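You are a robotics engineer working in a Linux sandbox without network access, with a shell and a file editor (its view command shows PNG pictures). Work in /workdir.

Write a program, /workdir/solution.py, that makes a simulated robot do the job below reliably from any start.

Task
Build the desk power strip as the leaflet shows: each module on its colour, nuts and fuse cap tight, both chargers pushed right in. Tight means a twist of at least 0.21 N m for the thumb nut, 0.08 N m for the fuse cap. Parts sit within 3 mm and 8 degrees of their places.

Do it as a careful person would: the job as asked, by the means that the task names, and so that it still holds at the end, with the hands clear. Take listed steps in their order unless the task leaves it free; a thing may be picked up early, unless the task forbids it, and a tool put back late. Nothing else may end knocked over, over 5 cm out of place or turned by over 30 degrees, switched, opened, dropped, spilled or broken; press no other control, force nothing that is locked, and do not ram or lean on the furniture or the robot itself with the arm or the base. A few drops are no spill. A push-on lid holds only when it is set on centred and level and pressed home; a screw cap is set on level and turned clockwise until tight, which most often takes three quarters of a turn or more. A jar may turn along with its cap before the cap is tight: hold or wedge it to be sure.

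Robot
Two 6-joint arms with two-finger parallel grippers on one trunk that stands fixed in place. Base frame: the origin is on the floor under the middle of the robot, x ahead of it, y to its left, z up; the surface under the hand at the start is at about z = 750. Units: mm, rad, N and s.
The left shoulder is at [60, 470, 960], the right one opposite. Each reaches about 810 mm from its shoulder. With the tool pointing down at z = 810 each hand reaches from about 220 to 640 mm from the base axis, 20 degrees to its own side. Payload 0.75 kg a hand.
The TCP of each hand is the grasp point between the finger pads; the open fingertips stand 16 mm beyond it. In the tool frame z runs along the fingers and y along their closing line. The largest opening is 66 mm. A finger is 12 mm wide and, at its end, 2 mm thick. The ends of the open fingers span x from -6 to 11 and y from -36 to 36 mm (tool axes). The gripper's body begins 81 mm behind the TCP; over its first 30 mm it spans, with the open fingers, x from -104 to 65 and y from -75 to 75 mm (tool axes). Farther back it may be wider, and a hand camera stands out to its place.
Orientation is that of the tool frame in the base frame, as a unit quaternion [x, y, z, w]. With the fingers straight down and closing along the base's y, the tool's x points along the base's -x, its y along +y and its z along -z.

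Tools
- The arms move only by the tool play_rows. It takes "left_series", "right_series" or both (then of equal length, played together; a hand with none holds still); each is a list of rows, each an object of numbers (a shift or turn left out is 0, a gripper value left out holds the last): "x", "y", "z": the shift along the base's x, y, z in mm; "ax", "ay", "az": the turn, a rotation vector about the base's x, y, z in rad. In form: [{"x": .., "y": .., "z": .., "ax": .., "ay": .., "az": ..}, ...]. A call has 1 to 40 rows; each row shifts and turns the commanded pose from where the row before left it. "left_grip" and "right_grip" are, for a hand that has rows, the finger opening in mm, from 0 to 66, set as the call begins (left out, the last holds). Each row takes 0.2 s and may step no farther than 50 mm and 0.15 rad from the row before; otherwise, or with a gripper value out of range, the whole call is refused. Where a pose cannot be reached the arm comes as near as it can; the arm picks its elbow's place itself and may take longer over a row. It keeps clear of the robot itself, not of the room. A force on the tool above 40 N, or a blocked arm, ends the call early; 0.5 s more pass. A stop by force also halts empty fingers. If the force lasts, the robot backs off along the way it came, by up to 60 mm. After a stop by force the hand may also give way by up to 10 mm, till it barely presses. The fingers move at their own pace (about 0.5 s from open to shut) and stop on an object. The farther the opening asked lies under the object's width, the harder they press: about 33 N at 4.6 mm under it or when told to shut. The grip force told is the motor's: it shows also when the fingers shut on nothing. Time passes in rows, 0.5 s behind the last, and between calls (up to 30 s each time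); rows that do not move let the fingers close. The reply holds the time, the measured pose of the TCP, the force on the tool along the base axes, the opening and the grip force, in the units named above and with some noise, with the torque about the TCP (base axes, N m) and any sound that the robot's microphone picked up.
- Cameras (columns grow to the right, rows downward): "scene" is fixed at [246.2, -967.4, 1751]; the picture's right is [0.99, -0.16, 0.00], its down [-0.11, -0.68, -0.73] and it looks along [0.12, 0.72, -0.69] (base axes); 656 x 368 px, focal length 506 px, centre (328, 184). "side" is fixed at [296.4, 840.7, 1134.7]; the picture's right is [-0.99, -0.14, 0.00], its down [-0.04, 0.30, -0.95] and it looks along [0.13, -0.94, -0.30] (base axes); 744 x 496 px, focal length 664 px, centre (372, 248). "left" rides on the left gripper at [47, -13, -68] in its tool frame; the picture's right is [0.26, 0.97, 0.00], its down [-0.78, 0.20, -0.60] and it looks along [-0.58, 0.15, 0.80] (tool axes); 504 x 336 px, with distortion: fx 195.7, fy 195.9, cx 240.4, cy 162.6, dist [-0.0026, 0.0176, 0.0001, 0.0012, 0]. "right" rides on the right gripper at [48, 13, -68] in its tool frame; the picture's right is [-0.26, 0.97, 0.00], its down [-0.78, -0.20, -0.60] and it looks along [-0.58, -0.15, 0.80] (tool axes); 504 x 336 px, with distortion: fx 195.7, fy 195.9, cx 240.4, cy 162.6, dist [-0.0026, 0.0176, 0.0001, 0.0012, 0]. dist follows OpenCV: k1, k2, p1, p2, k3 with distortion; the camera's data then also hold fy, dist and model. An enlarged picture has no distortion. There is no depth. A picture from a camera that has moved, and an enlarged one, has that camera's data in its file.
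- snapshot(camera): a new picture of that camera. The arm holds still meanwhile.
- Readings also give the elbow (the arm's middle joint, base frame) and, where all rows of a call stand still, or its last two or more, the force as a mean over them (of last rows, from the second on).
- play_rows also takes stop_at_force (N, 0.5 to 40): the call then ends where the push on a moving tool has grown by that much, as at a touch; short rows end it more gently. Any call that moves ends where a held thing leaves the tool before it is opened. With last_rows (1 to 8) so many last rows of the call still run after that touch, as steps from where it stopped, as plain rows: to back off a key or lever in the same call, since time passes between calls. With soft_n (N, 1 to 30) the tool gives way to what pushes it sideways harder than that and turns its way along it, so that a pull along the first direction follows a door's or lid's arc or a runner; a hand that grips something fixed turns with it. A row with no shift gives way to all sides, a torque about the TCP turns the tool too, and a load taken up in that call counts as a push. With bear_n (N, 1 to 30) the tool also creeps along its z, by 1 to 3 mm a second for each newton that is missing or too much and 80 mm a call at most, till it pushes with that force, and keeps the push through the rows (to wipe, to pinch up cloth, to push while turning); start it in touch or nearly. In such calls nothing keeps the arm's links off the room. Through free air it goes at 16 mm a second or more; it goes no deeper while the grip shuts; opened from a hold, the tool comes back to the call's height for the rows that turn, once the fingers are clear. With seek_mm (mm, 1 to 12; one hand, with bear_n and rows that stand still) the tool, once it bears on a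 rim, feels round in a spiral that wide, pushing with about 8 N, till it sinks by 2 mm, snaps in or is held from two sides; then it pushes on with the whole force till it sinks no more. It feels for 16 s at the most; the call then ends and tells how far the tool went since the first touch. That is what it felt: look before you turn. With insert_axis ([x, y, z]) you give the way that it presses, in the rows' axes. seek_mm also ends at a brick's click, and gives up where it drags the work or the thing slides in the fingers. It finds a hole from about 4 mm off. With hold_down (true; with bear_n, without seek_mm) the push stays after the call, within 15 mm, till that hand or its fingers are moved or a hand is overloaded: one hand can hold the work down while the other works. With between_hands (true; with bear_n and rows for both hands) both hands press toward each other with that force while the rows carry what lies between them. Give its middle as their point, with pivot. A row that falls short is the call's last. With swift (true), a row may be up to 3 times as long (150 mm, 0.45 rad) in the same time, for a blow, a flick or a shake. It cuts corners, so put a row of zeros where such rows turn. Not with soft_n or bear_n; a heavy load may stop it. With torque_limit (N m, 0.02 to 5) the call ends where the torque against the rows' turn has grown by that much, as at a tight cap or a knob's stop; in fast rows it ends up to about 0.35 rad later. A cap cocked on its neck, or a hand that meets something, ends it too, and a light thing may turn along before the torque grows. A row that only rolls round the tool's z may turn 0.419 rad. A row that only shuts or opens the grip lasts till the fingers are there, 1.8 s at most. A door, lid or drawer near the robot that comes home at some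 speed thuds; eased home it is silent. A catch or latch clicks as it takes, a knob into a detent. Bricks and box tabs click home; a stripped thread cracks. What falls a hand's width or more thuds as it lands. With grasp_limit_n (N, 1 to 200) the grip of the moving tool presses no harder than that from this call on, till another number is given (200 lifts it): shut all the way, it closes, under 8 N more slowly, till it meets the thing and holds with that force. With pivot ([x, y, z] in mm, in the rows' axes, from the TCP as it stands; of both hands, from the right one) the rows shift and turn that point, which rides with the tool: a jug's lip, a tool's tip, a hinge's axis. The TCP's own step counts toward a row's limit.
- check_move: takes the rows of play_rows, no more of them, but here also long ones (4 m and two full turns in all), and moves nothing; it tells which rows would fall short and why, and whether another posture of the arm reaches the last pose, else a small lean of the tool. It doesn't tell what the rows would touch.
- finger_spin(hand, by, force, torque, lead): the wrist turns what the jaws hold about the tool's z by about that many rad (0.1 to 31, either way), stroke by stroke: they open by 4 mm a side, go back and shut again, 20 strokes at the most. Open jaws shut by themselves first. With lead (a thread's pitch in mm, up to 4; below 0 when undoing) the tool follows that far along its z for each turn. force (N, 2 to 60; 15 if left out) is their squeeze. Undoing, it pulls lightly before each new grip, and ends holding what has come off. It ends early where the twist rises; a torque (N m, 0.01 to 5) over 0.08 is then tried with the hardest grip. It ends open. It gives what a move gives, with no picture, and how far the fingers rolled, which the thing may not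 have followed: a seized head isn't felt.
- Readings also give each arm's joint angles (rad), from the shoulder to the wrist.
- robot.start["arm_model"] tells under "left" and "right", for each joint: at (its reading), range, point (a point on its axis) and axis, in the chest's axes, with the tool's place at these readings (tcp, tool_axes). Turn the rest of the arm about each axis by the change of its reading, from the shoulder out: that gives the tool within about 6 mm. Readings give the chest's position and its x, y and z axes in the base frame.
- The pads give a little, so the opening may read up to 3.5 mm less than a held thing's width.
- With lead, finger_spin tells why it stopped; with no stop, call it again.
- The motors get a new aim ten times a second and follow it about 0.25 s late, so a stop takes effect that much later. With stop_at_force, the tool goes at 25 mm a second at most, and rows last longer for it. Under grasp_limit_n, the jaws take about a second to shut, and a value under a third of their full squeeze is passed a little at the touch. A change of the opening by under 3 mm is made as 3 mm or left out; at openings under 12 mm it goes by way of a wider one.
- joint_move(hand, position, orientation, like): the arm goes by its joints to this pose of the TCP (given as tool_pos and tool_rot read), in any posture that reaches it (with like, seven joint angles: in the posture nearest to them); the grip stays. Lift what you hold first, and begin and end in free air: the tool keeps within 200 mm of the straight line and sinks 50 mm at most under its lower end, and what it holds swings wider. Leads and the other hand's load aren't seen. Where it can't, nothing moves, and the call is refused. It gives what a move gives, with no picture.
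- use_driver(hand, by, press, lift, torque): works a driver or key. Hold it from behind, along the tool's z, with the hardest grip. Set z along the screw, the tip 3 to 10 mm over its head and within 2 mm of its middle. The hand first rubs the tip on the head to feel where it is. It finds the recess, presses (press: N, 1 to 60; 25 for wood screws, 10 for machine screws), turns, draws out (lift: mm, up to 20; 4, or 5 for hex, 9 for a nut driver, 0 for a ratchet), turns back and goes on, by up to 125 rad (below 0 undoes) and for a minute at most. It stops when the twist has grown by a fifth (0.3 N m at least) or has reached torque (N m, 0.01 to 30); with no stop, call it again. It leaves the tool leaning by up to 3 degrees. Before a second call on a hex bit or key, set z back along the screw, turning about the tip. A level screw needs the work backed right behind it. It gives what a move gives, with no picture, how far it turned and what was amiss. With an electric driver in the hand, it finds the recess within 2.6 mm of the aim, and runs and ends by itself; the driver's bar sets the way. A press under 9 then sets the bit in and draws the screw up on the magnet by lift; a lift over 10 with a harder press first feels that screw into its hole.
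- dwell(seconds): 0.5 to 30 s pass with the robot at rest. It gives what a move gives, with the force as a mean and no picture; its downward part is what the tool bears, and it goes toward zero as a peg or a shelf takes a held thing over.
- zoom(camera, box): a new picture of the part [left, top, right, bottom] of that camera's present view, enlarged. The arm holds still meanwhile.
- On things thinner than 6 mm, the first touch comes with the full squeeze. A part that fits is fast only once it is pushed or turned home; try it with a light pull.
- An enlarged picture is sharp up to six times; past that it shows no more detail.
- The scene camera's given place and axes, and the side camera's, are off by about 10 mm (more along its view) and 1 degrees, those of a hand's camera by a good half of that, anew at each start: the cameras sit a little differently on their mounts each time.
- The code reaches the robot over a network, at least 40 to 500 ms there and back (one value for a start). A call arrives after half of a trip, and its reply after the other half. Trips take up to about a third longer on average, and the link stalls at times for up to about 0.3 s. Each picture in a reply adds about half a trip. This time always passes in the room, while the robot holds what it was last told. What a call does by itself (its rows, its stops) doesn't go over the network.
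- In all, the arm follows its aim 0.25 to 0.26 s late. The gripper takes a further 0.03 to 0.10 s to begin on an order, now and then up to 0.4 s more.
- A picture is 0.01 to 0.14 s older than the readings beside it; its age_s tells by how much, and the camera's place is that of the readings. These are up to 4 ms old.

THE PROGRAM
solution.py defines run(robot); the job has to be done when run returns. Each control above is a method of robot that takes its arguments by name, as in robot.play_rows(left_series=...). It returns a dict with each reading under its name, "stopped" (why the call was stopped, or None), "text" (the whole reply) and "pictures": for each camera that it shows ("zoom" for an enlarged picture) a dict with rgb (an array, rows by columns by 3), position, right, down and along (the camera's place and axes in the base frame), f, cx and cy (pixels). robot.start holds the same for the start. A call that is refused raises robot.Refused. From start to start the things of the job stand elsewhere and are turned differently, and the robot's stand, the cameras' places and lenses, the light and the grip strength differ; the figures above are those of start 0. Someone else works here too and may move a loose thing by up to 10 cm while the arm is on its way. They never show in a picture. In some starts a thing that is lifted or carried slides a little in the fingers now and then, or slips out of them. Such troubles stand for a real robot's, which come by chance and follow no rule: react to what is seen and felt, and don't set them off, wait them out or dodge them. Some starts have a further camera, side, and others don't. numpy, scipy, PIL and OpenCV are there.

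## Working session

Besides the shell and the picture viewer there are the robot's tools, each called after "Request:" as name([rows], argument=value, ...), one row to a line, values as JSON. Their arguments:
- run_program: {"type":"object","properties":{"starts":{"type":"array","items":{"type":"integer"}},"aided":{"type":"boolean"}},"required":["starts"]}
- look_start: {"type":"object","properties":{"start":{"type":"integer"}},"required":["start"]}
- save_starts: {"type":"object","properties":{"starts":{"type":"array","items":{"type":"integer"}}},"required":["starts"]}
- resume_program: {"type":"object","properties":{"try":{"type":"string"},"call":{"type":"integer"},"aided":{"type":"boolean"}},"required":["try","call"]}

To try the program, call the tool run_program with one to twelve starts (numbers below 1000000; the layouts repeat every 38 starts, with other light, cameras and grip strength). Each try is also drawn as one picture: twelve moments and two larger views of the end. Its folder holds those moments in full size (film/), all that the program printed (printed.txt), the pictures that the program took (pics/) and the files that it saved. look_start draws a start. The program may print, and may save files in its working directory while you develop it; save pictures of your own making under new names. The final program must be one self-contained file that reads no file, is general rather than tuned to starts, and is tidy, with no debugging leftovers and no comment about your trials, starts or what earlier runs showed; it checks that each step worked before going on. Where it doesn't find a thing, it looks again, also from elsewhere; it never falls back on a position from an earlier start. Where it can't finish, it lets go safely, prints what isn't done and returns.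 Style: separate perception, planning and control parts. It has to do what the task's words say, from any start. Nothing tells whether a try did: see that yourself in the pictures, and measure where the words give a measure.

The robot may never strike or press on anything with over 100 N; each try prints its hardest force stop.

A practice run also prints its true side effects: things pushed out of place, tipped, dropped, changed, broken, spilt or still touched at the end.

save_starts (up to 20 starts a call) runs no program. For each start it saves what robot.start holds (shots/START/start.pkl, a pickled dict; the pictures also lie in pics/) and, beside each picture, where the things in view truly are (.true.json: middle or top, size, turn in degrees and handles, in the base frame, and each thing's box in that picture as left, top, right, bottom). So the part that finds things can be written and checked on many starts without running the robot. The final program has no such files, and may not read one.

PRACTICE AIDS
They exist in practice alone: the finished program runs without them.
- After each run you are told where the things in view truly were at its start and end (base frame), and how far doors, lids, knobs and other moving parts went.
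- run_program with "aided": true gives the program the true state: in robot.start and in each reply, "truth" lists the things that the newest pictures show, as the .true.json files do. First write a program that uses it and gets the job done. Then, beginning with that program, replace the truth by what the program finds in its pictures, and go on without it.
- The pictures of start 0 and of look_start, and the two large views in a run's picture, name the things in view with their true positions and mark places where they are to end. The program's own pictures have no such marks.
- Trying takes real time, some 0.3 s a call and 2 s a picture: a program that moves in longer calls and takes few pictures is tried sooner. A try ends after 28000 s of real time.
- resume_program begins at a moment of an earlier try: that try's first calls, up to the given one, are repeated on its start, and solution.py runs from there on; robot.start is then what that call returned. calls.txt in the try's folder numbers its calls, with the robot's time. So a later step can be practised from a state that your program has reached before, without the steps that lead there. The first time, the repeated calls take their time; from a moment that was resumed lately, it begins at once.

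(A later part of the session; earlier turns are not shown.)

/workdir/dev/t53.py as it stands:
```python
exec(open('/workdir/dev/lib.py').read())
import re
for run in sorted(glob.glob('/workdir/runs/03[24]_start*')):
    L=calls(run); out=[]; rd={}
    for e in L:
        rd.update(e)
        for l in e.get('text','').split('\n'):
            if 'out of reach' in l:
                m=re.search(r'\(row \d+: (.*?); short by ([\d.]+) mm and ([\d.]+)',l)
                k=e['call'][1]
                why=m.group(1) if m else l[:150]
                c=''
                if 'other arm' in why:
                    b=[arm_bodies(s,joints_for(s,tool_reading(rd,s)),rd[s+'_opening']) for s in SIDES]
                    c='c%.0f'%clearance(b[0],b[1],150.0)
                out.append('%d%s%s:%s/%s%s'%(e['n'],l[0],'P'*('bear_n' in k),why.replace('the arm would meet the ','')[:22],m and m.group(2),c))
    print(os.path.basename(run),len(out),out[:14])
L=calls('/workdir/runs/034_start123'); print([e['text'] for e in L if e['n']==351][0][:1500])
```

```bash
cd /workdir; cp -r src src_035
awk '/DROP cap/{p=1} p' runs/035_start141/dev.txt | grep -v -E "  cand|sight_|arrive" | cut -c1-130 | head -24; echo ...; grep -E "inspect cap.*\[-1[345]" runs/035_start141/dev.txt | head -12; echo == 125; awk '/fingers missed the nut/{print NR}' runs/035_start125/dev.txt > /tmp/n; n=$(cat /tmp/n); sed -n "$((n-32)),$((n+32))p" runs/035_start125/dev.txt | grep -v "sight_strip" | cut -c1-140
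```

```text
865 DROP cap [-142.   36.  129.]
866 PRINT Trying again: the cap has left the left hand.
868 LOCATE cap
868 INSPECT cap
873   inspect cap score 0.41 [-156.   27.   71.] tilt 92
877   inspect cap score 0.49 [-156.   35.   78.] tilt 53
877 SEARCH cap
881 INSPECT cap
887   inspect cap score 0.48 [88. 34. 68.] tilt 66
891   inspect cap score 0.40 [67. 25. 71.] tilt 86
891 INSPECT cap
895   inspect cap score 0.27 [ 256. -233.   10.] tilt 102
895 INSPECT cap
900   inspect cap score 0.20 [-151.   79.   66.] tilt 87
900 SEARCH cap
904 INSPECT cap
908   inspect cap score 0.55 [-199.   17.   60.] tilt 93
908 INSPECT cap
913   inspect cap score 0.45 [79. 31. 70.] tilt 114
917   inspect cap score 0.40 [83. 25. 71.] tilt 97
917 INSPECT cap
922   inspect cap score 0.54 [-112.   28.   63.] tilt 93
922 SEARCH cap
926 INSPECT cap
...
873   inspect cap score 0.41 [-156.   27.   71.] tilt 92
877   inspect cap score 0.49 [-156.   35.   78.] tilt 53
900   inspect cap score 0.20 [-151.   79.   66.] tilt 87
931   inspect cap score 0.18 [-137.   75.   55.] tilt 92
939   inspect cap score 0.54 [-152.   36.   85.] tilt 97
1340   inspect cap score 0.48 [-152.   32.   82.] tilt 53
1366   inspect cap score 0.47 [-152.   32.   87.] tilt 87
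1374   inspect cap score 0.20 [-131.   70.   66.] tilt 96
1384   inspect cap score 0.00 [-145.  189.   10.] tilt 124
1502   inspect cap score 0.39 [-151.   33.   78.] tilt 53
1544   inspect cap score 0.46 [-158.   27.   67.] tilt 91
1552   inspect cap score 0.46 [-156.   38.   89.] tilt 67
== 125
354   sight_load nut r+l d [-0.1 -0.   0.2 -0.1  0.2  0. ] sup 0.81 164
354   go 0.0 at [ 0.6  1.4 79.5] [-0.1  0.1  0.2] off 1.5 Fz 3.8
355   go 73.0 at [-0.5 -0.3 73.6] [-0.2  0.   0.4] off 0.6 Fz 4.2
357   sight_load nut r+l d [-0.3 -0.1  0.4 -0.   0.7 -0. ] sup 0.83 163
357   go 0.0 at [-0.5 -1.4 73.6] [-0.8 -0.   0.3] off 1.5 Fz 4.2
358   go 68.0 at [ 0.1 -2.  63.6] [-0.5  0.1 -0.1] off 2.0 Fz -0.6
359   go 62.0 at [-0.2  0.2 61.9] [ 0.5 -0.2 -0.1] off 0.3 Fz 3.7
360   go 56.0 at [ 0.4 -0.3 56.8] [ 0.2 -0.4 -0.1] off 0.5 Fz 1.4
361   go 52.2 at [ 0.1  0.1 53.4] [ 0.5 -0.2 -0.1] off 0.2 Fz 3.1
363   sight_load nut r+l d [-0.3 -0.3  0.1 -0.5  0.5 -0. ] sup 0.81 161
363   go 0.0 at [ 0.4 -0.7 53.7] [-0.2 -0.9 -0.2] off 0.9 Fz 3.1
367   sight_fitted nut r d [-0.5  0.  -1. ] sup 0.79 131
367 SCREW nut right lean 0 5.4 rad
373   hold [-110.     3.2   49.3] lean 17 [4.0, -3.3, 13.7]
376   sight_fitted nut r d [-1.  -0.1 -1.1] sup 0.83 129
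380   arrive [-1.6 -1.4 -3.3 -0.1  0.2  0. ]
381   shut right 28 26.6 33.3
383   turned 5.41 z 53.6 tool off [ 4.3  2.3  9.   0.6 -0.6 -0. ] open 26.5 twist 0.01
389   arrive [ 0.6 -0.2 -0.4 -0.1  0.   0. ]
390   shut right 28 7.2 33.0
390 PRINT Trying again: the fingers missed the nut.
395 SCREW nut right lean 0 5.4 rad
401   hold [-111.1    2.3   49.2] lean 16 [-2.5, 1.7, 11.7]
404   sight_fitted nut r d [1.1 2.6 3.7] sup 0.18 128
404 PRINT Trying again: the nut is not to be seen on its thread.
407 CONFIRM nut
411   sight_fitted nut r d [-0.3  1.3 -2.4] sup 0.20 140
413   sight_fitted nut r d [-0.2 -0.2 -0.4] sup 0.19 139
415   sight_fitted nut r d [-0.  -0.2  0.9] sup 0.19 138
415   side nut 45 False
415 PRINT Trying again: the nut does not sit right.
417 RELOCATE_LONG housing
424   find_long strip l+r d [-0.1  0.8  0.2  0.   0.   0.1] sup 0.72 556
424 PLAN nut 0 [-189 -101    8] pick:l0/w28 seat:l0/w28
428   sight_loose nut l d [ 0.7 -0.3 -0.2  0.2  0.2  0. ] sup 0.74 133
430   sight_loose nut l d [-0.2  0.1  0.2  0.   0.2  0. ] sup 0.76 133
433   arrive [-1.7  1.1 -1.5  0.4  0.1  0.3]
434   shut left 28 25.1 33.0
437   sight_load nut l d [ 0.3 -1.4  0.8  0.4 -0.2 -0.2] sup 0.79 104
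437 PLAN nut 0 [-186  -99   53] seat:l0/w28
439   witness [-230. -156.  121.]
441   sight_load nut l+r d [-0.2  0.   0.3  0.3  0.6 -0. ] sup 0.80 175
441   go 0.0 at [  0.5   3.  101.5] [ 0.5 -0.   0.3] off 3.0 Fz -1.5
442   go 80.0 at [ 2.   1.7 81. ] [-0.2 -0.1 -0.1] off 2.7 Fz 4.1
```

```bash
cd /workdir; n=$(awk '/charger does not go/{print NR}' runs/035_start128/dev.txt); sed -n "$((n-95)),$((n+3))p" runs/035_start128/dev.txt | grep -v "sight_strip" | cut -c1-130; export OMP_NUM_THREADS=1; sed -i "s#runs/03\[24\]_start#runs/035_start#; /034_start123/d" dev/t53.py; python3 dev/t53.py | cut -c1-400
```

```text
814   sight_loose charger r d [ 4.3  0.2  0.3  0.5 -0.2  0.8] sup 0.68 261
816   sight_loose charger r d [-0.2 -0.2 -0.1  0.3 -0.3 -1.2] sup 0.71 218
819   arrive [ 0.4  0.8  2.2  0.   0.2 -0. ]
820   shut right 36 34.7 33.4
823   sight_load charger r d [ 0.8  0.5  0.5 -0.  -0.6  0.3] sup 0.79 191
823 PLAN charger 0 [388 108  56] pass:l45/w26 seat:l20/w26
823 HAND_OVER 
826   sight_load charger r d [-0.1  0.  -0.2 -0.2 -0.3 -0.2] sup 0.79 172
828   hand_over charger l d [ 0.2 -0.  -1.2 -0.5 -0.7  0.8] sup 0.95 113
830   hand_over charger l d [-0.7 -0.4  0.4 -1.1 -0.3 -1.3] sup 0.91 110
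832   hand_over charger l d [-0.2 -0.6 -2.6  2.2  2.7 -0.1] sup 0.93 117
833   arrive [ 1.1  0.3 -0.3 -0.  -0.2  0.1]
835   shut left 26 24.9 34.5
839   sight_load charger l d [ 0.   0.  -1.2  0.2 -0.1  0.1] sup 0.94 84
839 PLAN charger 0 [ 48 -45 120] seat:l20/w26
842   witness [ -40. -261.  143.]
844   sight_load charger l+r d [-0.1  0.2  0.1  1.   0.3 -0.3] sup 0.86 213
844   go 0.0 at [-0.6  3.5 80.7] [1.  1.4 1.2] off 3.6 Fz 0.8
845   go 64.2 at [ 2.9  0.3 66.3] [ 0.3 -0.3 -0.3] off 2.9 Fz 0.1
847   sight_load charger l+r d [-0.   0.   0.2  0.1 -0.1  0.4] sup 0.88 221
847   go 0.0 at [ 2.5  1.3 67.2] [ 0.4 -0.3  0. ] off 2.9 Fz 0.1
848   go 57.2 at [ 0.6  0.2 59.4] [ 0.1 -0.2  0. ] off 0.6 Fz 0.0
850   sight_load charger l+r d [ 0.2  0.6  0.3  3.3 -0.7 -1.5] sup 0.80 256
850   go 0.0 at [-3.7  2.1 59.9] [ 0.9  2.9 -1.6] off 4.3 Fz 0.0
851   go 52.2 at [-1.5  1.4 51.5] [-0.   0.1 -0.2] off 2.1 Fz -0.7
852   go 46.2 at [ 0.   1.5 49.9] [ 0.1 -0.5  0.3] off 1.5 Fz 3.9
853   go 40.2 at [ 1.3  2.9 46.6] [ 0.6 -0.6  0.2] off 3.2 Fz 11.0
854   go -1.0 at [ 2.6  4.9 46.5] [ 1.3 -0.8 -0.2] off 5.6 Fz 11.9
854   go -2.0 at [ 2.6  4.9 46.5] [ 1.3 -0.8 -0.2] off 5.6 Fz 11.9
854   plugged False
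857   sight_load charger l+r d [-0.   0.   0.2  0.2  0.4 -0. ] sup 0.82 256
857   go 0.0 at [ 0.6  2.9 66.9] [ 1.1 -0.3 -0.1] off 2.9 Fz -0.9
858   go 64.2 at [ 3.7 -1.8 64.6] [-0.  -0.2 -0.7] off 4.1 Fz -0.3
860   sight_load charger l+r d [ 0.1 -0.4  0.5 -2.4  0.6  1.6] sup 0.85 234
860   go 0.0 at [ 5.4 -1.  65.6] [-0.5 -2.7  0.9] off 5.5 Fz -0.3
861   go 65.6 at [-1.1  0.7 64.8] [ 0.2 -0.2  0.3] off 1.3 Fz 0.2
862   go 57.2 at [-0.3 -0.2 57.6] [0.  0.2 0.1] off 0.3 Fz 0.9
864   sight_load charger l+r d [-0.1  0.5 -0.6  2.7 -0.8 -1.7] sup 0.77 261
864   go 0.0 at [-2.8  2.1 56.6] [ 0.8  2.8 -1.9] off 3.5 Fz 0.9
865   go 52.2 at [ 2.  -0.2 53.9] [ 0.2  0.1 -0.5] off 2.0 Fz 0.2
866   go 46.2 at [ 1.2  1.3 51.4] [ 0.4 -0.6  0.5] off 1.8 Fz 3.2
867   go 40.2 at [ 1.5  2.  47.2] [ 0.5 -0.6  0.3] off 2.5 Fz 10.0
868   go -1.0 at [ 3.4  4.2 46.3] [ 1.3 -1.2 -0.8] off 5.4 Fz 13.0
868   go -2.0 at [ 3.4  4.2 46.3] [ 1.3 -1.2 -0.8] off 5.4 Fz 13.0
868   plugged False
871   sight_load charger l+r d [ 0.1 -0.7  0.6 -4.1  1.2  1.1] sup 0.86 226
871   go 0.0 at [ 2.4  3.9 67.1] [ 0.1 -5.1  0. ] off 4.6 Fz -0.6
872   go 64.2 at [-1.6  0.4 63.7] [-0.  -0.2  0.7] off 1.7 Fz 1.0
874   sight_load charger l+r d [-0.   0.1 -0.1  0.5  0.1  0.6] sup 0.87 221
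874   go 0.0 at [-3.4  1.8 64.4] [-0.1  0.3  1.4] off 3.9 Fz 1.0
875   go 57.2 at [-0.5  0.7 57.2] [0.1 0.1 0.1] off 0.9 Fz 1.1
877   sight_load charger l+r d [ 0.   0.2  0.1  1.1  0.  -0.3] sup 0.84 228
877   go 0.0 at [-1.9  1.9 57.2] [ 0.1  1.2 -0.2] off 2.7 Fz 1.1
878   go 52.2 at [ 1.6 -1.  51.5] [ 0.   0.3 -0.2] off 1.9 Fz -0.8
879   go 46.2 at [ 1.9 -0.9 47.9] [ 0.1 -0.2 -0.1] off 2.1 Fz 0.4
880   go 40.2 at [ 3.1  1.  47.2] [ 0.4 -0.8 -0.1] off 3.2 Fz 6.2
881   go -1.0 at [ 4.   2.8 47. ] [ 1.3 -1.  -1.1] off 4.9 Fz 13.1
881   go -2.0 at [ 4.   2.8 47. ] [ 1.3 -1.  -1.1] off 4.9 Fz 13.1
881   plugged False
882 PRINT Trying again: the charger does not go into its seat.
885 PLAN charger 0 [-28  41 131] seat:l21/w26
888   witness [ -37. -263.  142.]
035_start114 0 []
035_start121 0 []
035_start125 1 ["223r:the arm can't take tha/0.0"]
035_start128 0 []
035_start141 0 []
035_start146 0 []
035_start147 0 []
035_start148 0 []
```

```bash
cd /workdir; ls; wc -l src/*; cat dev/build.py
```

```text
dev
dev.txt
pics
runs
shots
solution.py
src
src_032
src_034
src_035
start0
   125 src/a_geom.py
   156 src/b_shape.py
    83 src/c_arm.py
   275 src/d_kit.py
   286 src/e_vision.py
   160 src/f_rig.py
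   365 src/g_find.py
    91 src/h_world.py
   213 src/i_plan.py
    82 src/j_stance.py
   202 src/k_hand.py
   132 src/m_cell.py
    53 src/n_survey.py
   271 src/o_look.py
   102 src/p_handle.py
   289 src/q_fit.py
   133 src/z_run.py
  3018 total
# build.py                -> the real solution
# build.py job [resume=runs/x/c12.pkl] [upto=n] [troubles=n]  -> with logging and checkpoints
import glob,sys
src=''.join(open(f).read() for f in sorted(glob.glob('/workdir/src/[a-z]_*.py')))
opt=dict(a.split('=') for a in sys.argv[1:] if '=' in a); names=[a for a in sys.argv[1:] if '=' not in a]
if names:
    src+=open('/workdir/dev/harness.py').read()
    src+='\nDROPS=%s; RESUME=%r; UPTO=%s; TROUBLES=%s\n'%(opt.get('drops',0),'resume' in opt and '/workdir/'+opt['resume'],opt.get('upto',9),opt.get('troubles','MOST_TROUBLES'))
    src+=''.join(open('/workdir/dev/%s.py'%n).read() for n in names)
open('/workdir/solution.py','w').write(src)
compile(src,'solution.py','exec')
```

```bash
cd /workdir; cat src/o_look.py src/z_run.py
```

```text
# ======================================================================================
# Looking: the hands carry their cameras about to keep what is known of the kit up to date.
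# ======================================================================================

KIT = [kind for kind, xs in POCKETS.items() for _ in xs] + ["cover", "nut", "nut", "fuse", "cap", "charger", "charger"]
CLOSE, WIDE = (180, 230, 300, 380, 480), (280, 340, 420)
ON_BOARD_SIGMA, STRIP_SIGMA = (3, 3, 0.8, 0.01, 0.01, 0.08), (2, 2, 1.5, 0.003, 0.003, 0.01)
FAINTLY_SEEN, SEEN, WELL_SEEN = 0.37, 0.48, 0.62


def all_round(elevation):
    return [direction(heading * DEG, elevation * DEG) for heading in range(0, 360, 20)]


def post(cell, hand, point, wishes, distances, screens, keep_off=()):
    """Takes an empty hand to where its camera sees a point. Tells whether there is such a place."""
    obstacles = cell.obstacles(hand) + [(UNEXPLORED, cell.board.pose), *keep_off]
    goal = vantage(hand.side, cell.rig.mount(hand.side), point, wishes, distances, obstacles, screens)
    if goal is not None:
        if hand.opening < OPEN - 4:
            hand.set_opening(OPEN)
        cell.travel(hand, goal)
    return goal is not None


def glance(cell, point, wishes, radius, but):
    """A view of so much around a point, taken by the nearer hand."""
    hand = cell.nearer_hand(point)
    cell.park(cell.other(hand))
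    if not post(cell, hand, point, wishes, CLOSE if radius < 120 else WIDE, cell.things(but)):
        raise Trouble("there is no place to look from")
    view = cell.picture(hand.side, around(point, radius))
    view.jitter = 3e-3
    return view


def two_glances(cell, point, radius, but):
    """Two views of a point from different sides."""
    first = glance(cell, point, all_round(58), radius, but)
    heading = math.atan2(*(first.eye - point)[1::-1])
    beside = [direction(heading + turned * DEG, 52 * DEG) for turned in (-150, -110, -75, 75, 110, 150)]
    return [first, glance(cell, point, beside, radius, but)]


def note(cell, part, sighting):
    """Takes a sighting as a part's pose; it is sure if the part is well seen lying flat."""
    flat = laid_flat(part.kind, sighting.pose, cell.board.pose)
    part.pose = trued(part.kind, sighting.pose) if flat is None else flat
    part.sure = flat is not None and sighting.score > WELL_SEEN and part.kind != "cap"


def take_stock(cell, views):
    """Finds the leaflet, the pockets' colours and all the parts in the survey's views."""
    leaflet = find_leaflet(views, cell.board.pose, [cell.housing.body])
    cell.leaflet.pose = None if leaflet is None else leaflet @ pose(-5 * EY)
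    cell.pockets = pocket_places([view for view in views if view.camera in SIDES], cell.housing.pose)
    cell.parts = [Part(kind) for kind in KIT]
    cover, fuse = (cell.parts[KIT.index(kind)] for kind in ("cover", "fuse"))
    cover.pose = cell.board.pose @ pose(ON_BOARD["cover"])
    cover.sure = find_long(cell, cover, best_views(views, cover.middle, [], 5), 20, 0.06)
    fuse.pose = stands("fuse", cell.board.pose)[0]
    fuse.sure = fuse_in_stand(fuse.pose, best_views(views, fuse.middle, [], 4), cell.things(cell.board, fuse)).score > SEEN
    loose = [part for part in cell.parts if part.pose is None]
    for sighting in find_parts([part.kind for part in loose], views, cell.board.pose, cell.things(cell.board)):
        note(cell, next(part for part in loose if part.kind == sighting.kind and part.pose is None), sighting)
    cell.explored = True


def find_long(cell, part, views, spread, sweep):
    """Finds the housing or the cover, lying flat within so far of where it was. Tells whether it did."""
    strip = part is cell.housing
    shape, others = (cell.strip(), cell.things(part, *cell.fitted())) if strip else (part.shape, cell.things(part))
    start = flat_pose(*part.pose[:2, 3], BOARD_Z, yaw_of(part.pose))
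    fit = track(shape, start, views, (4, 4, 0.5, 0.002, 0.002, 0.02), spread, sweep, others)
    if fit.support > SEEN and strip:
        cell.move_housing(fit.pose)
    elif fit.support > SEEN:
        part.pose = fit.pose
    return fit.support > SEEN


def relocate_long(cell, part):
    """Looks at the housing or the cover from both ends and finds it anew."""
    views = [glance(cell, apply(part.pose, (x, 0, 70)), all_round(70), 300, part) for x in (-130, 130)]
    part.sure = any(find_long(cell, part, views, *scope) for scope in ((20, 0.06), (60, 0.2), (120, 0.6)))
    if not part.sure:
        raise Trouble(f"the {part.kind} is not to be found")


def seat_taken(cell, kind, T):
    """The place along the housing of the free seat in which a part at this pose has come to rest, if any."""
    fitting, in_housing = FITTINGS[kind], inverse(cell.housing.pose) @ T @ symmetries(kind, 30)
    for x, S in itertools.product(cell.free_seats(kind), in_housing):
        highest = fitting.left if kind in THREADS else fitting.rest
        if norm(S[:2, 3] - (x, 0)) < 4 and norm(rotvec(S)) < 0.28 and fitting.rest - 4 < S[2, 3] < highest + 3:
            return x
    return None


def close_look(cell, part, middle):
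    """The sighting of a part near a point, from two close views that have it in their middle."""
    others, board = cell.things(cell.board, part), cell.board.pose
    for _ in range(2):
        views = two_glances(cell, middle, 62, part)
        sighting = identify(part.kind, middle, views, board, others, cell.seat_poses(part.kind))
        aim, middle = middle, middle if sighting.pose is None else apply(sighting.pose, part.shape.centre)
        if sighting.score < 0.4 or norm(middle - aim) < 22:
            break
    return sighting


def adopt(cell, part, sighting):
    """Takes a close sighting as a part's pose if it is good enough. The part may have fallen into its seat."""
    if sighting.score < 0.48 or likelihood(sighting, cell.board.pose) < 0.58:
        return
    x = seat_taken(cell, part.kind, sighting.pose)
    if x is not None:
        return cell.settle(part, x, sighting.pose[2, 3] - BOARD_Z)
    note(cell, part, sighting)
    if part.kind == "cap":
        ends = [unit(sign * part.pose[:3, 2] + 0.9 * EZ) for sign in (-1, 1) if sign * part.pose[2, 2] > -0.7]
        views = [glance(cell, part.middle, [end], 35, part) for end in ends]
        T = cap_right_way(part.pose, views, cell.things(cell.board, part))
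        if T is None:
            raise Trouble("the cap's open end is not to be made out")
        part.pose = trued("cap", T)
    part.sure = True


def search(cell, part, point, radius, sightings):
    """Looks for a part round a point, and adds to the sightings a close one of whatever else may be it."""
    board, cell.explored = cell.board.pose, False
    try:
        views = two_glances(cell, point, radius, part)
    finally:
        cell.explored = True
    for guess in find_lost(part.kind, views, board, cell.things(cell.board, part), cell.seat_poses(part.kind))[:3]:
        middle = apply(guess.pose, part.shape.centre)
        if all(likelihood(seen, board) < BEYOND_DOUBT
               and (seen.score < 0.4 or norm(apply(seen.pose, part.shape.centre) - middle) > 10) for seen in sightings):
            sightings.append(close_look(cell, part, middle))


def locate(cell, part):
    """Makes sure of a loose part's pose: at its last place, round about, or anywhere on the board.

    The oftener the part has been sought, the surer a sighting has to be to end the search.
    """
    if part.kind == "cover":
        return relocate_long(cell, part)
    board, sightings = cell.board.pose, []
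    regions = [(apply(board, (x, y, 40)), 170) for x, y in itertools.product((110, -110, 330, -330), (-60, 120))]
    if part.pose is not None:
        regions.sort(key=lambda region: norm(region[0] - part.middle))
        regions.insert(0, (np.r_[part.middle[:2], BOARD_Z + 40], 135))
        sightings.append(close_look(cell, part, part.middle))
    enough = 0.75
    for point, radius in regions:
        if any(likelihood(seen, board) > enough for seen in sightings):
            break
        search(cell, part, point, radius, sightings)
        enough = min(0.64 + 0.05 * part.searches, 0.75)
    part.searches += 1
    if sightings:
        adopt(cell, part, max(sightings, key=lambda seen: likelihood(seen, board)))
    if not part.sure:
        raise Trouble(f"the {part.kind} is not to be found")


def field_of(part, tool):
    """What a picture has to take in of a part that a hand at this pose is to hold."""
    if part.kind == "cover":
        return around(apply(tool, PAD), 110)
    return around(part.middle, part.shape.radius + 22)


def borne_out(fit, expected, point, near):
    """Whether a fit is to be believed. It needs less support if it leaves a point near its expected place."""
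    return fit.support > (FAINTLY_SEEN if norm(apply(fit.pose, point) - apply(expected, point)) < near else SEEN)


def sight_loose(cell, hand, part, grasp):
    """Follows a part that lies before the hand."""
    view = cell.picture(hand.side, field_of(part, part.pose @ grasp.tool))
    others, board = cell.things(part), cell.board.pose
    if part.kind == "fuse" and norm(part.middle - apply(stands("fuse", board)[0], part.shape.centre)) < 7:
        upright = pose(part.middle - part.shape.centre, board[:3, :3])
        fit = track(SHAPES["stood fuse"], upright, [view], (3, 3, 1, 0.01, 0.01, 0.01), 10, 0.0,
                    cell.things(part, cell.board))
        score, T = fit.support, shifted(part.pose, apply(fit.pose, part.shape.centre) - part.middle)
    else:
        flat = laid_flat(part.kind, part.pose, board)
        sigma = (3, 3, 1.5, 0.04, 0.04, 0.08) if flat is None else ON_BOARD_SIGMA
        sweep = 0.0 if part.kind in ROUND and abs(part.pose[2, 2]) > 0.95 else 8 / part.shape.radius
        fit = track(part.shape, part.pose, [view], sigma, 14, sweep, others, apply(grasp.tool, PAD))
        score, T = credit(part.kind, fit, [view], others), unspun(part.kind, fit.pose, part.pose)
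        if flat is not None:
            middle, rest = apply(T, part.shape.centre), apply(flat, part.shape.centre)[2]
            excess = middle[2] - np.clip(middle[2], rest - 1.5, rest + 1.5)
            T = shifted(T, (middle - view.eye) * excess / (view.eye[2] - middle[2]))
    if score < SEEN:
        part.sure = False
        raise Trouble(f"the {part.kind} is not where it was")
    part.pose = T


def sight_load(cell, hand, views=None):
    """Follows the part that a hand holds, as far as it shows: it may have slid and turned between the pads."""
    part = hand.load
    others, margin = cell.things(part), min(1.5, hand.width / 25)
    views = views or [cell.picture(hand.side, field_of(part, hand.pose))]
    tool = cell.rig.tool(views[0], hand.side)
    before = tool @ hand.grip
    if sum(len(visible_edges(view, part.shape, before, others, margin)[0]) for view in views) < 25:
        return
    fit = track(part.shape, before, views, (2, 2, 1, 0.03, 0.03, 0.06), 9, 0.25, others,
                apply(inverse(hand.grip), PAD), tool[:3, [2, 0, 1]], margin=margin)
    part.sure = borne_out(fit, before, part.shape.centre, 3.0)
    if not part.sure:
        raise Trouble(f"the {part.kind} is not in the fingers as it was")
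    hand.grip = inverse(tool) @ unspun(part.kind, fit.pose, before)


def sight_strip(cell, view, x, mate=None, but=None, axes=np.eye(3)):
    """The housing's pose as a view shows it at this place along it, true to the mate there; or None."""
    loose = cell.things(cell.housing, *[part for part in cell.fitted() if part is not but])
    fit = track(cell.strip(but), cell.housing.pose, [view], STRIP_SIGMA, 14, 0.04, loose, (x, 0, 45), axes)
    if not borne_out(fit, cell.housing.pose, np.array((x, 0, 45)), 6.0):
        return None
    if mate is None:
        return fit.pose
    at = pose((x, 0, 0 if mate == "stud" else POCKET_FLOOR))
    screens = [(part.shape, fit.pose @ pose(part.seat)) for part in cell.fitted()
               if part is not but and norm(part.seat - at[:3, 3]) > 5]
    near = fit_pose(SHAPES[mate], fit.pose @ at, [view], (0.7, 0.7, 0.3, 0.002, 0.002, 0.005), 1.5,
                    loose + screens, (0, 0, 55 - at[2, 3]))
    return near.pose @ inverse(at) if near.support > SEEN else fit.pose


def sight_fitted(cell, view, part, play=1.0):
    """A fitted part's shift off its seat as the view shows it, or None if the part isn't seen there."""
    frame = sight_strip(cell, view, part.seat[0], but=part)
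    if frame is None:
        return None
    cell.move_housing(frame)
    others = [(cell.strip(part), frame)] + cell.things(cell.housing, *cell.fitted())
    fit = fit_pose(part.shape, frame @ pose(part.seat), [view], (0.6, 0.6, play, 0.004, 0.004, 0.01), 1 + play, others)
    seen = credit(part.kind, fit, [view], others) > SEEN
    return apply(inverse(frame), fit.pose[:3, 3]) - part.seat if seen else None


def sight_from_side(cell, part, elevation, play=1.0):
    """A fitted part's shift off its seat, seen from the first of three sides that shows it; or None."""
    point = apply(part.pose, part.shape.centre * (1, 1, 1.4))
    for heading in (180, 90, 270):
        wishes = [direction((heading + turned) * DEG, elevation * DEG) for turned in (-30, 0, 30)]
        off = sight_fitted(cell, glance(cell, point, wishes, 110 if part.kind == "cover" else 55, part), part, play)
        if off is not None:
            return off
    return None


def confirm(cell, part):
    """Makes sure that a fitted part is in its seat. If it isn't, it counts as loose again."""
    off = sight_from_side(cell, part, 45, 3.0 if part.kind in THREADS else 1.0)
    if off is None or abs(off[2]) > 3 and part.kind not in THREADS:
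        cell.unseat(part)
        raise Trouble(f"the {part.kind} does not sit right")
    cell.settle(part, part.seat[0], part.seat[2] + off[2])


# ======================================================================================
# The job.
# ======================================================================================

LEAFLET_STEPS = (tuple(POCKETS), ("cover",), ("nut",), ("fuse",), ("cap",), ("charger",))
MOST_TROUBLES = 14


def is_done(part):
    return part.seat is not None and part.sure and (part.tight or part.kind not in THREADS)


def due(cell):
    """The first of the leaflet's steps that isn't done and the parts that it lacks, or None."""
    for kinds in LEAFLET_STEPS:
        parts = [part for part in cell.parts if part.kind in kinds and not is_done(part)]
        if parts:
            return kinds, parts
    return None


def plan_for(cell, part, margins):
    hand = cell.holder(part)
    things = cell.things(cell.board, part)
    held = hand and (hand.side, Grasp(inverse(hand.grip), hand.width))
    return Route(part, held, cell.seat_poses(part.kind), laying_places(part.kind, cell.board.pose, things),
                 things + [cell.board.body] + cell.room(), margins).plan()


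def next_move(cell, parts):
    """The first of the parts for which there is a way to a seat, and the first step of that way."""
    for margins, part in itertools.product(MARGINS, parts):
        steps = part.sure and plan_for(cell, part, margins)
        if steps:
            return part, steps[0]
    parts[0].sure = False
    raise Trouble(f"the hands find no way to take the {parts[0].kind} to its seat")


def advance(cell, parts):
    """Does the next thing that it takes to fit these parts."""
    carrier = next((hand for hand in cell.hands.values() if hand.load), None)
    if carrier and not carrier.load.sure:
        return set_down(cell, carrier)
    if not cell.housing.sure:
        return relocate_long(cell, cell.housing)
    for part in cell.parts:
        if part.fallen:
            part.fallen = False
            return locate(cell, part)
    for part in parts:
        if part.seat is not None:
            return Screwing(cell, part).run() if part.sure else confirm(cell, part)
    if carrier and carrier.load not in parts:
        return set_down(cell, carrier)
    parts = [carrier.load] if carrier else parts
    if not parts[0].sure:
        return locate(cell, parts[0])
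    part, step = next_move(cell, parts)
    hand = cell.hands[step.side]
    if step.action == "pass":
        return hand_over(cell, cell.other(hand), step)
    cell.park(cell.other(hand))
    if step.action == "pick":
        return pick(cell, hand, part, step)
    if step.action == "lay":
        return lay(cell, hand, step)
    return Insertion(cell, hand, step).run()


def recover(cell):
    for _ in range(3):
        try:
            return come_free(cell)
        except Trouble as trouble:
            print(f"While coming free: {trouble}.")


def take_heed(cell, parts, again):
    """After trouble: another part goes first, a load is taken anew if it goes on, and a bare fuse is checked."""
    cell.parts.remove(parts[0])
    cell.parts.append(parts[0])
    for part in cell.parts:
        if part.fallen:
            cell.let_fall(part)
        bare = part.kind == "fuse" and parts[0].kind == "cap" and parts[0].seat is None
        if bare or again and cell.holder(part):
            part.sure = False


def build(cell):
    """Works through the leaflet's steps, trying again after trouble."""
    troubles, moves, troubled = collections.Counter(), collections.Counter(), False
    while step := due(cell):
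        kinds, parts = step
        moves[kinds] += 1
        if troubles[kinds] > MOST_TROUBLES or moves[kinds] > 50 + 12 * len(kinds):
            raise Trouble(f"the {parts[0].kind} could not be fitted")
        try:
            advance(cell, parts)
            troubled = False
        except Trouble as trouble:
            print(f"Trying again: {trouble}.")
            troubles[kinds] += 1
            take_heed(cell, parts, troubled)
            troubled = True
            recover(cell)


def wind_up(cell):
    """Puts down whatever is still held and takes the hands out of the way."""
    recover(cell)
    for hand in sorted(cell.hands.values(), key=lambda hand: hand.load is not None):
        try:
            if hand.load:
                set_down(cell, hand)
            cell.park(hand)
        except Trouble as trouble:
            print(f"While winding up: {trouble}.")


def run(robot):
    cell = Cell(robot)
    try:
        take_stock(cell, survey(cell))
        build(cell)
    except Trouble as trouble:
        print(f"Giving up: {trouble}.")
    wind_up(cell)
    left = [part.kind for part in cell.parts if not is_done(part)] if cell.parts else KIT
    print(f"Not done: {', '.join(left)}." if left else "The power strip is built.")
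```

```bash
cd /workdir; cat src/h_world.py src/m_cell.py src/n_survey.py src/p_handle.py
```

```text
# ======================================================================================
# Planning: the things in the room, and free ways between them.
# ======================================================================================

class Part:
    """A thing of the kit: where it was last seen, whether that is sure, and its seat once it is fitted."""

    def __init__(self, kind, T=None):
        self.kind, self.shape = kind, SHAPES[kind]
        self.pose, self.seat, self.searches = T, None, 0
        self.sure = self.fallen = self.tight = self.jammed = False

    @property
    def body(self):
        return self.shape, self.pose

    @property
    def middle(self):
        return apply(self.pose, self.shape.centre)


def slab(*corners):
    """The solid between two heights, each given as (z, least x, most x, least y, most y)."""
    shape = Shape(grain=4000.0)
    shape.solid([(x, y, z) for z, *ends in corners for x in ends[:2] for y in ends[2:]])
    return shape


# In the board's frame: the table, the room left to the leaflet and to what stands beside it,
# and the room in which the loose parts lie.
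TABLE = slab((-100, -1500, 1500, -190, 900), (-6, -1500, 1500, -190, 900))
LEAFLET = slab((-6, -300, 200, 215, 900), (270, -300, 200, 345, 900))
BACKDROP = slab((-6, -1500, 1500, 315, 900), (400, -1500, 1500, 315, 900))
UNEXPLORED = slab((-6, -560, 560, -190, 300), (75, -560, 560, -190, 300))


def clearance(bodies, obstacles, enough=20.0):
    """How near the bodies come to the obstacles, up to enough. Coarse bodies count as thicker."""
    least = enough
    for obstacle, place in obstacles:
        back = inverse(place)
        for shape, T in bodies:
            within, thicker = back @ T, max(0.0, 0.5 * shape.grain - 4.5)
            outside = np.maximum(np.abs(apply(within, shape.centre) - obstacle.centre) - obstacle.half, 0)
            if norm(outside) - shape.radius - thicker < least:
                least = obstacle.gap(apply(within, shape.skin), least + thicker) - thicker
    return least


def between(a, b, step=10.0, angle=0.06):
    """Poses on the straight way from a (left out) to b."""
    way = difference(b, a)
    count = max(1, math.ceil(norm(way[:3]) / step), math.ceil(norm(way[3:]) / angle))
    return [nudged(a, way * k / count) for k in range(1, count + 1)]


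def joint_line(a, b):
    """Joint angles on the way from a (left out) to b, in steps that move the gripper by little."""
    count = max(1, math.ceil(norm((b - a) * (600, 600, 400, 200, 220, 130)) / 22))
    return [a + (b - a) * k / count for k in range(1, count + 1)]


def free_way(side, start, goal, bodies_at, obstacles, detour):
    """Joint angles from start to goal along which the arm and its load keep clear, or None.

    If it can, the way goes by its two ends shifted as the detour tells.
    """
    ends = [(q, clearance(bodies_at(q), obstacles, 22.0)) for q in (start, goal)]
    tools = [forward(side, q) for q in (start, goal)]

    def needed(q, most):
        here = forward(side, q)
        away = [np.abs(difference(here, tool)) @ (1, 1, 1, 60, 60, 60) for tool in tools]
        return min(most, *(room - 1.5 + most / 150 * way for (_, room), way in zip(ends, away)))

    def by_way_of(shifts):
        return [joints_for(side, drawn_in(side, shifted(tool, by))) for tool, by in zip(tools, shifts)]

    routes = [[]] + [by_way_of([lift * EZ] * 2) for lift in (40, 90, 160)]
    if np.any(detour):
        routes = [by_way_of(detour + lift * EZ) for lift in (0, 25, 50)] + routes
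    routes += map(by_way_of, np.random.default_rng(0).normal((-60, 0, 100), (70, 80, 50), (40, 2, 3)))
    for most, route in itertools.product((18.0, 3.0), routes):
        corners = [start] + route + [goal]
        way = [q for a, b in zip(corners, corners[1:]) for q in joint_line(a, b)]
        if all(((q > JOINT_LOW) & (q < JOINT_HIGH)).all() for q in route) and all(
                clearance(bodies_at(q), obstacles, 20.0) >= needed(q, most) for q in way):
            return way
    return None


# ======================================================================================
# The work cell: both hands, the cameras, and what is known of the room.
# ======================================================================================

class Cell:
    def __init__(self, robot):
        self.link = Link(robot)
        self.rig = Rig(robot.start)
        self.hands = {side: Hand(side, self.link, self.rig) for side in SIDES}
        self.fixed_cameras = [name for name in ("scene", "side") if name in robot.start["pictures"]]
        self.first_views = [self.rig.view(picture, name, robot.start)
                            for name, picture in robot.start["pictures"].items() if name in Rig.BLOCKS]
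        self.frames = {view.camera: view for view in self.first_views}
        self.board, self.housing, self.leaflet = Part("board"), Part("housing"), Part("leaflet")
        self.parts, self.pockets = [], {}
        self.explored = False

    def other(self, hand):
        return self.hands[OTHER[hand.side]]

    def nearer_hand(self, point):
        """The hand that is nearer to a point, unless only the other is empty."""
        return min(self.hands.values(), key=lambda hand: (hand.load is not None, norm(SHOULDER[hand.side] - point)))

    def fitted(self):
        return [part for part in self.parts if part.seat is not None]

    def free_seats(self, kind):
        """The places along the housing that still lack a part of this kind."""
        mate = FITTINGS[kind].mate
        xs = [0.0] if kind == "cover" else [-STUD_X, STUD_X] if kind == "nut" else self.pockets[mate or kind]
        return [x for x in xs if not any(part.kind == kind and abs(part.seat[0] - x) < 10 for part in self.fitted())]

    def seat_poses(self, kind):
        """The poses in which the hands leave a part of this kind in its free seats."""
        return [self.housing.pose @ pose((x, 0, FITTINGS[kind].left)) for x in self.free_seats(kind)]

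    def settle(self, part, x, height):
        """Notes that a part has gone into its seat at this place along the housing, and a screw part how far."""
        fitting = FITTINGS[part.kind]
        height = np.clip(height, fitting.rest, fitting.left) if part.kind in THREADS else fitting.rest
        part.seat, part.sure = np.array([x, 0, height]), True
        self.move_housing(self.housing.pose)

    def unseat(self, part):
        """Notes that a part is not where its seat was thought to be."""
        part.seat, part.sure, part.tight, self.housing.sure = None, False, False, False

    def strip(self, *but):
        """The housing with what is fitted to it, as one shape."""
        shape = Shape()
        shape.join(self.housing.shape, np.zeros(3))
        for part in self.fitted():
            if part not in but:
                shape.join(part.shape, part.seat)
        return shape

    def move_housing(self, T):
        self.housing.pose = flat_pose(T[0, 3], T[1, 3], BOARD_Z, yaw_of(T))
        for part in self.fitted():
            part.pose = self.housing.pose @ pose(part.seat)

    def let_fall(self, part):
        """Takes a part that has left a hand to lie on whatever is under it."""
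        relief = Relief(part.middle, self.things(part), self.board.pose)
        part.pose = shifted(part.pose, np.minimum(relief.let_down(part.kind, part.pose, np.zeros((1, 3)))[0], 0))

    def holder(self, part):
        return next((hand for hand in self.hands.values() if hand.load is part), None)

    def things(self, *but):
        """The bodies of the kit where they are, but for these parts."""
        for hand in self.hands.values():
            if hand.load:
                hand.load.pose = hand.pose @ hand.grip
        return [part.body for part in [self.board, self.housing, self.leaflet] + self.parts
                if part.pose is not None and part not in but]

    def room(self):
        """What the hands must keep clear of besides the kit and the arms."""
        shapes = [TABLE, BACKDROP] + [LEAFLET] * (self.leaflet.pose is None) + [UNEXPLORED] * (not self.explored)
        return [(shape, self.board.pose) for shape in shapes] + [TRUNK]

    def obstacles(self, hand, *but):
        other = self.other(hand)
        return (self.room() + self.things(hand.load, *but) + [FEET[other.side]]
                + arm_bodies(other.side, other.joints, other.opening))

    def detour(self, hand, goal):
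        """The shifts of a way's ends that make a small load go along in front of the strip and not over it."""
        if not hand.load or hand.load.kind == "cover":
            return np.zeros((2, 3))
        ends = apply(inverse(self.housing.pose), [apply(T @ hand.grip, hand.load.shape.centre) for T in (hand.pose, goal)])
        return -np.outer(np.maximum(ends[:, 1] + 80, 0), self.housing.pose[:3, 1]) * (np.ptp(ends[:, 0]) > 40)

    def travel(self, hand, goal, **options):
        """Takes a hand through free air to a pose."""
        way = free_way(hand.side, hand.joints, joints_for(hand.side, goal), hand.bodies, self.obstacles(hand),
                       self.detour(hand, goal))
        if way is None:
            raise Trouble(f"no free way for the {hand.side} hand")
        stopped = hand.follow(way, 30.0 if hand.load else 42.0, **options)
        if stopped:
            raise Trouble(f"the {hand.side} hand was stopped on its way: {stopped}")

    def park(self, hand):
        """Takes a hand out of the other's way."""
        goal = pose((340, OUTWARD[hand.side] * 490, 1010), DOWN)
        if norm(hand.pose[:3, 3] - goal[:3, 3]) > 30:
            self.travel(hand, goal)

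    def picture(self, camera, points=None):
        """A new view from a camera: the whole of it, or enlarged to take in the points."""
        if points is None:
            picture = self.link.call("snapshot", camera=camera)["pictures"][camera]
        else:
            frame = copy.copy(self.frames[camera])
            if camera in SIDES:
                frame.pose = self.hands[camera].pose @ self.rig.mount(camera)
            else:
                self.rig.place(frame)
            pixels = np.clip(frame.project(points), 0, frame.size)
            size = frame.size * np.clip((np.ptp(pixels, axis=0) / frame.size).max(), 1 / 6, 1)
            corner = np.clip((pixels.min(0) + pixels.max(0) - size) / 2, 0, frame.size - size)
            box = [int(edge) for edge in np.r_[corner, corner + size]]
            picture = self.link.call("zoom", camera=camera, box=box)["pictures"]["zoom"]
        view = self.rig.view(picture, camera, self.link.readings)
        if camera in SIDES:
            self.hands[camera].read_joints = view.joints[camera]
        return view


# ======================================================================================
# The survey: look at the board from many sides and learn what the readings are off by.
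# ======================================================================================

# Where to look (along the board toward the hand's own end, across it), from how far,
# and the tool's roll, lean and sideways lean in degrees.
SURVEY = ((120, 20, 320, 0, -10, 0), (330, 60, 290, 45, 0, 0), (330, 60, 260, -55, 15, 0),
          (220, 60, 230, -110, 10, 20), (60, -70, 270, -70, 0, 0), (20, 35, 270, 0, 40, 0),
          (-30, -50, 280, 50, 15, 0), (110, 35, 220, 105, 20, -20), (300, 70, 250, 100, -10, 10),
          (170, 35, 210, 10, 0, -25), (150, 35, 220, -30, 30, 25))


def survey(cell):
    """Calibrates the rig on the board and the housing, and returns the views that were taken."""
    rig, locks, views = cell.rig, [], []
    cell.board.pose = rough_board(cell.first_views)

    def lock(view):
        sure = sum(other.camera == view.camera for other, _ in locks) > 2 or view.camera not in SIDES
        found = lock_on_kit(view, cell.board.pose, (4 if sure else 9) * DEG)
        if found is not None:
            locks.append((view, found))
            cell.board.pose = rig.agree_with(locks, cell.board.pose)

    for view in sorted(cell.first_views, key=lambda view: view.camera in SIDES):
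        lock(view)
    for side in ("right", "left"):
        hand, sign = cell.hands[side], OUTWARD[side]
        cell.park(cell.other(hand))
        for along, across, distance, roll, lean, sideways in SURVEY:
            target = apply(cell.board.pose, (-sign * along, across, 20))
            attitude = ahead_of(side, target) @ pose(rotation=leaned(sign * roll, lean, sign * sideways))
            goal = drawn_in(side, attitude @ watching(rig.mount(side), distance), 25.0)
            if strain(side, goal) < np.inf and clearance(hand.bodies(joints_for(side, goal)), cell.obstacles(hand)) > 15:
                cell.travel(hand, goal)
                views.append(cell.picture(side))
                lock(views[-1])
        if sum(view.camera == side for view, _ in locks) < 5:
            raise Trouble(f"the {side} hand's camera did not make out the board")
    cell.park(cell.hands["left"])
    corners = [(x, y, 0) for x in (-500, 500) for y in (-200, 240)]
    for camera in cell.fixed_cameras:
        views.append(cell.picture(camera, apply(cell.board.pose, corners)))
        lock(views[-1])
    cell.housing.pose = cell.board.pose @ pose(ON_BOARD["housing"])
    for reach in (7, 5, 3.5, 2.5, 2.5):
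        support = rig.adjust(views, [cell.board, cell.housing], reach)
    if support < 0.5:
        raise Trouble("the pictures do not agree on the board")
    cell.housing.sure = True
    return views


# ======================================================================================
# Handling: picking a part up, laying it down, and passing it to the other hand.
# ======================================================================================

def pick(cell, hand, part, step):
    """Picks a part up, unless it turns out to lie so differently that a new plan is needed."""
    grasp, part.pose = step.grasp, step.pose
    hand.set_opening(grasp.width + step.spare)
    cell.travel(hand, shifted(part.pose @ grasp.tool, HOVER * EZ))
    for height in (20, 8):
        sight_loose(cell, hand, part, grasp)
        moved = difference(part.pose @ grasp.tool, step.pose @ grasp.tool)
        if norm(moved[:3]) > 6 or norm(moved[3:]) > 0.15:
            hand.rise(25 - height)
            return
        hand.glide(shifted(part.pose @ grasp.tool, height * EZ), 10)
    stopped = hand.arrive(part.pose @ grasp.tool, 2.8)
    if part.kind == "fuse" and abs(part.pose[2, 2]) < 0.3 and not stopped:
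        hand.press(3, 1)
    if stopped or difference(hand.pose, part.pose @ grasp.tool)[2] > 4 or not hand.shut_on(grasp.width):
        part.sure = False
        raise Trouble(f"the fingers missed the {part.kind}")
    hand.take_load(part, grasp.width)
    hand.glide(shifted(hand.pose, 14 * EZ), 7, touching=True)
    hand.rise(HOVER - 14)
    sight_load(cell, hand)


def let_go(hand, spare):
    """Opens the jaws round the load and lifts them off it."""
    part = hand.give_up_load()
    hand.set_opening(hand.width + spare, 3)
    hand.glide(shifted(hand.pose, 14 * EZ), 7)
    hand.rise(HOVER - 14)
    return part


def lay(cell, hand, step):
    """Lays the load on the board."""
    cell.travel(hand, shifted(step.pose, 30 * EZ) @ inverse(hand.grip))
    sight_load(cell, hand)
    for height in (14, 5, -1.5):
        hand.glide(shifted(step.pose, height * EZ) @ inverse(hand.grip), 6, touching=height < 0)
    part = let_go(hand, step.spare)
    part.pose = pose(np.r_[part.pose[:2, 3], step.pose[2, 3]], step.pose[:3, :3])


def hand_over(cell, giver, step):
    """Passes the load to the other hand, which closes in on it by its own camera."""
    taker, part, grasp = cell.other(giver), giver.load, step.grasp
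    taker.set_opening(grasp.width + step.spare)
    cell.travel(giver, step.pose @ inverse(giver.grip))
    sight_load(cell, giver)
    seen = giver.pose @ giver.grip
    cell.travel(taker, seen @ grasp.tool @ pose(-HOVER * EZ))
    for back in (22, 9, 0):
        view = cell.picture(taker.side, around(apply(seen, part.shape.centre), part.shape.radius + 15))
        fit = track(part.shape, seen, [view], (2, 2, 2, 0.03, 0.03, 0.03), 9, 0.0, axes=view.pose[:3, :3])
        if fit.support < SEEN:
            raise Trouble(f"the {taker.side} hand does not see the {part.kind} in the other")
        seen = unspun(part.kind, fit.pose, seen)
        taker.arrive(seen @ grasp.tool @ pose(-back * EZ), 2.5 + back)
    giver.stand(1)
    if not taker.shut_on(grasp.width):
        raise Trouble(f"the {taker.side} hand missed the {part.kind}")
    giver.give_up_load().pose = seen
    taker.take_load(part, grasp.width)
    giver.set_opening(giver.width + step.spare, 3)
    giver.glide(giver.pose @ pose(-HOVER * EZ), 10)
    cell.park(giver)
    sight_load(cell, taker)


def set_down(cell, hand):
    """Puts down a load however it sits in the fingers."""
    part = hand.load
    things = cell.things(cell.board, part)
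    cell.park(cell.other(hand))
    if part.kind == "cover":
        goals = [cell.board.pose @ pose(ON_BOARD["cover"]) @ spin @ inverse(hand.grip) for spin in symmetries("cover")]
    else:
        goals = [ahead_of(hand.side, spot) @ pose(12 * EZ, leaned(0, lean, 0))
                 for lean in (0, 25) for spot in free_spots(cell.board.pose, things)]
    hovers = [shifted(goal, HOVER * EZ) for goal in goals]
    cell.travel(hand, next((T for T in hovers if strain(hand.side, T) < np.inf), hovers[0]))
    hand.press(16, 2)
    let_go(hand, 12).sure = False


def come_free(cell):
    """After trouble: an empty hand opens, and both draw back from whatever they are near."""
    for hand in sorted(cell.hands.values(), key=lambda hand: hand.load is not None):
        other = cell.other(hand)
        hand.stand(2)
        if not hand.load and hand.opening > 2 and hand.reading("grip_force") > 5:
            hand.set_opening(hand.opening + 9, 3)
        if clearance(hand.bodies(), other.bodies()) < 15:
            hand.glide(drawn_in(hand.side, hand.pose @ pose(-HOVER * EZ), 2.0), 10)
        if hand.lowest() < BOARD_Z + 98:
            hand.rise(BOARD_Z + 105 - hand.lowest())
```

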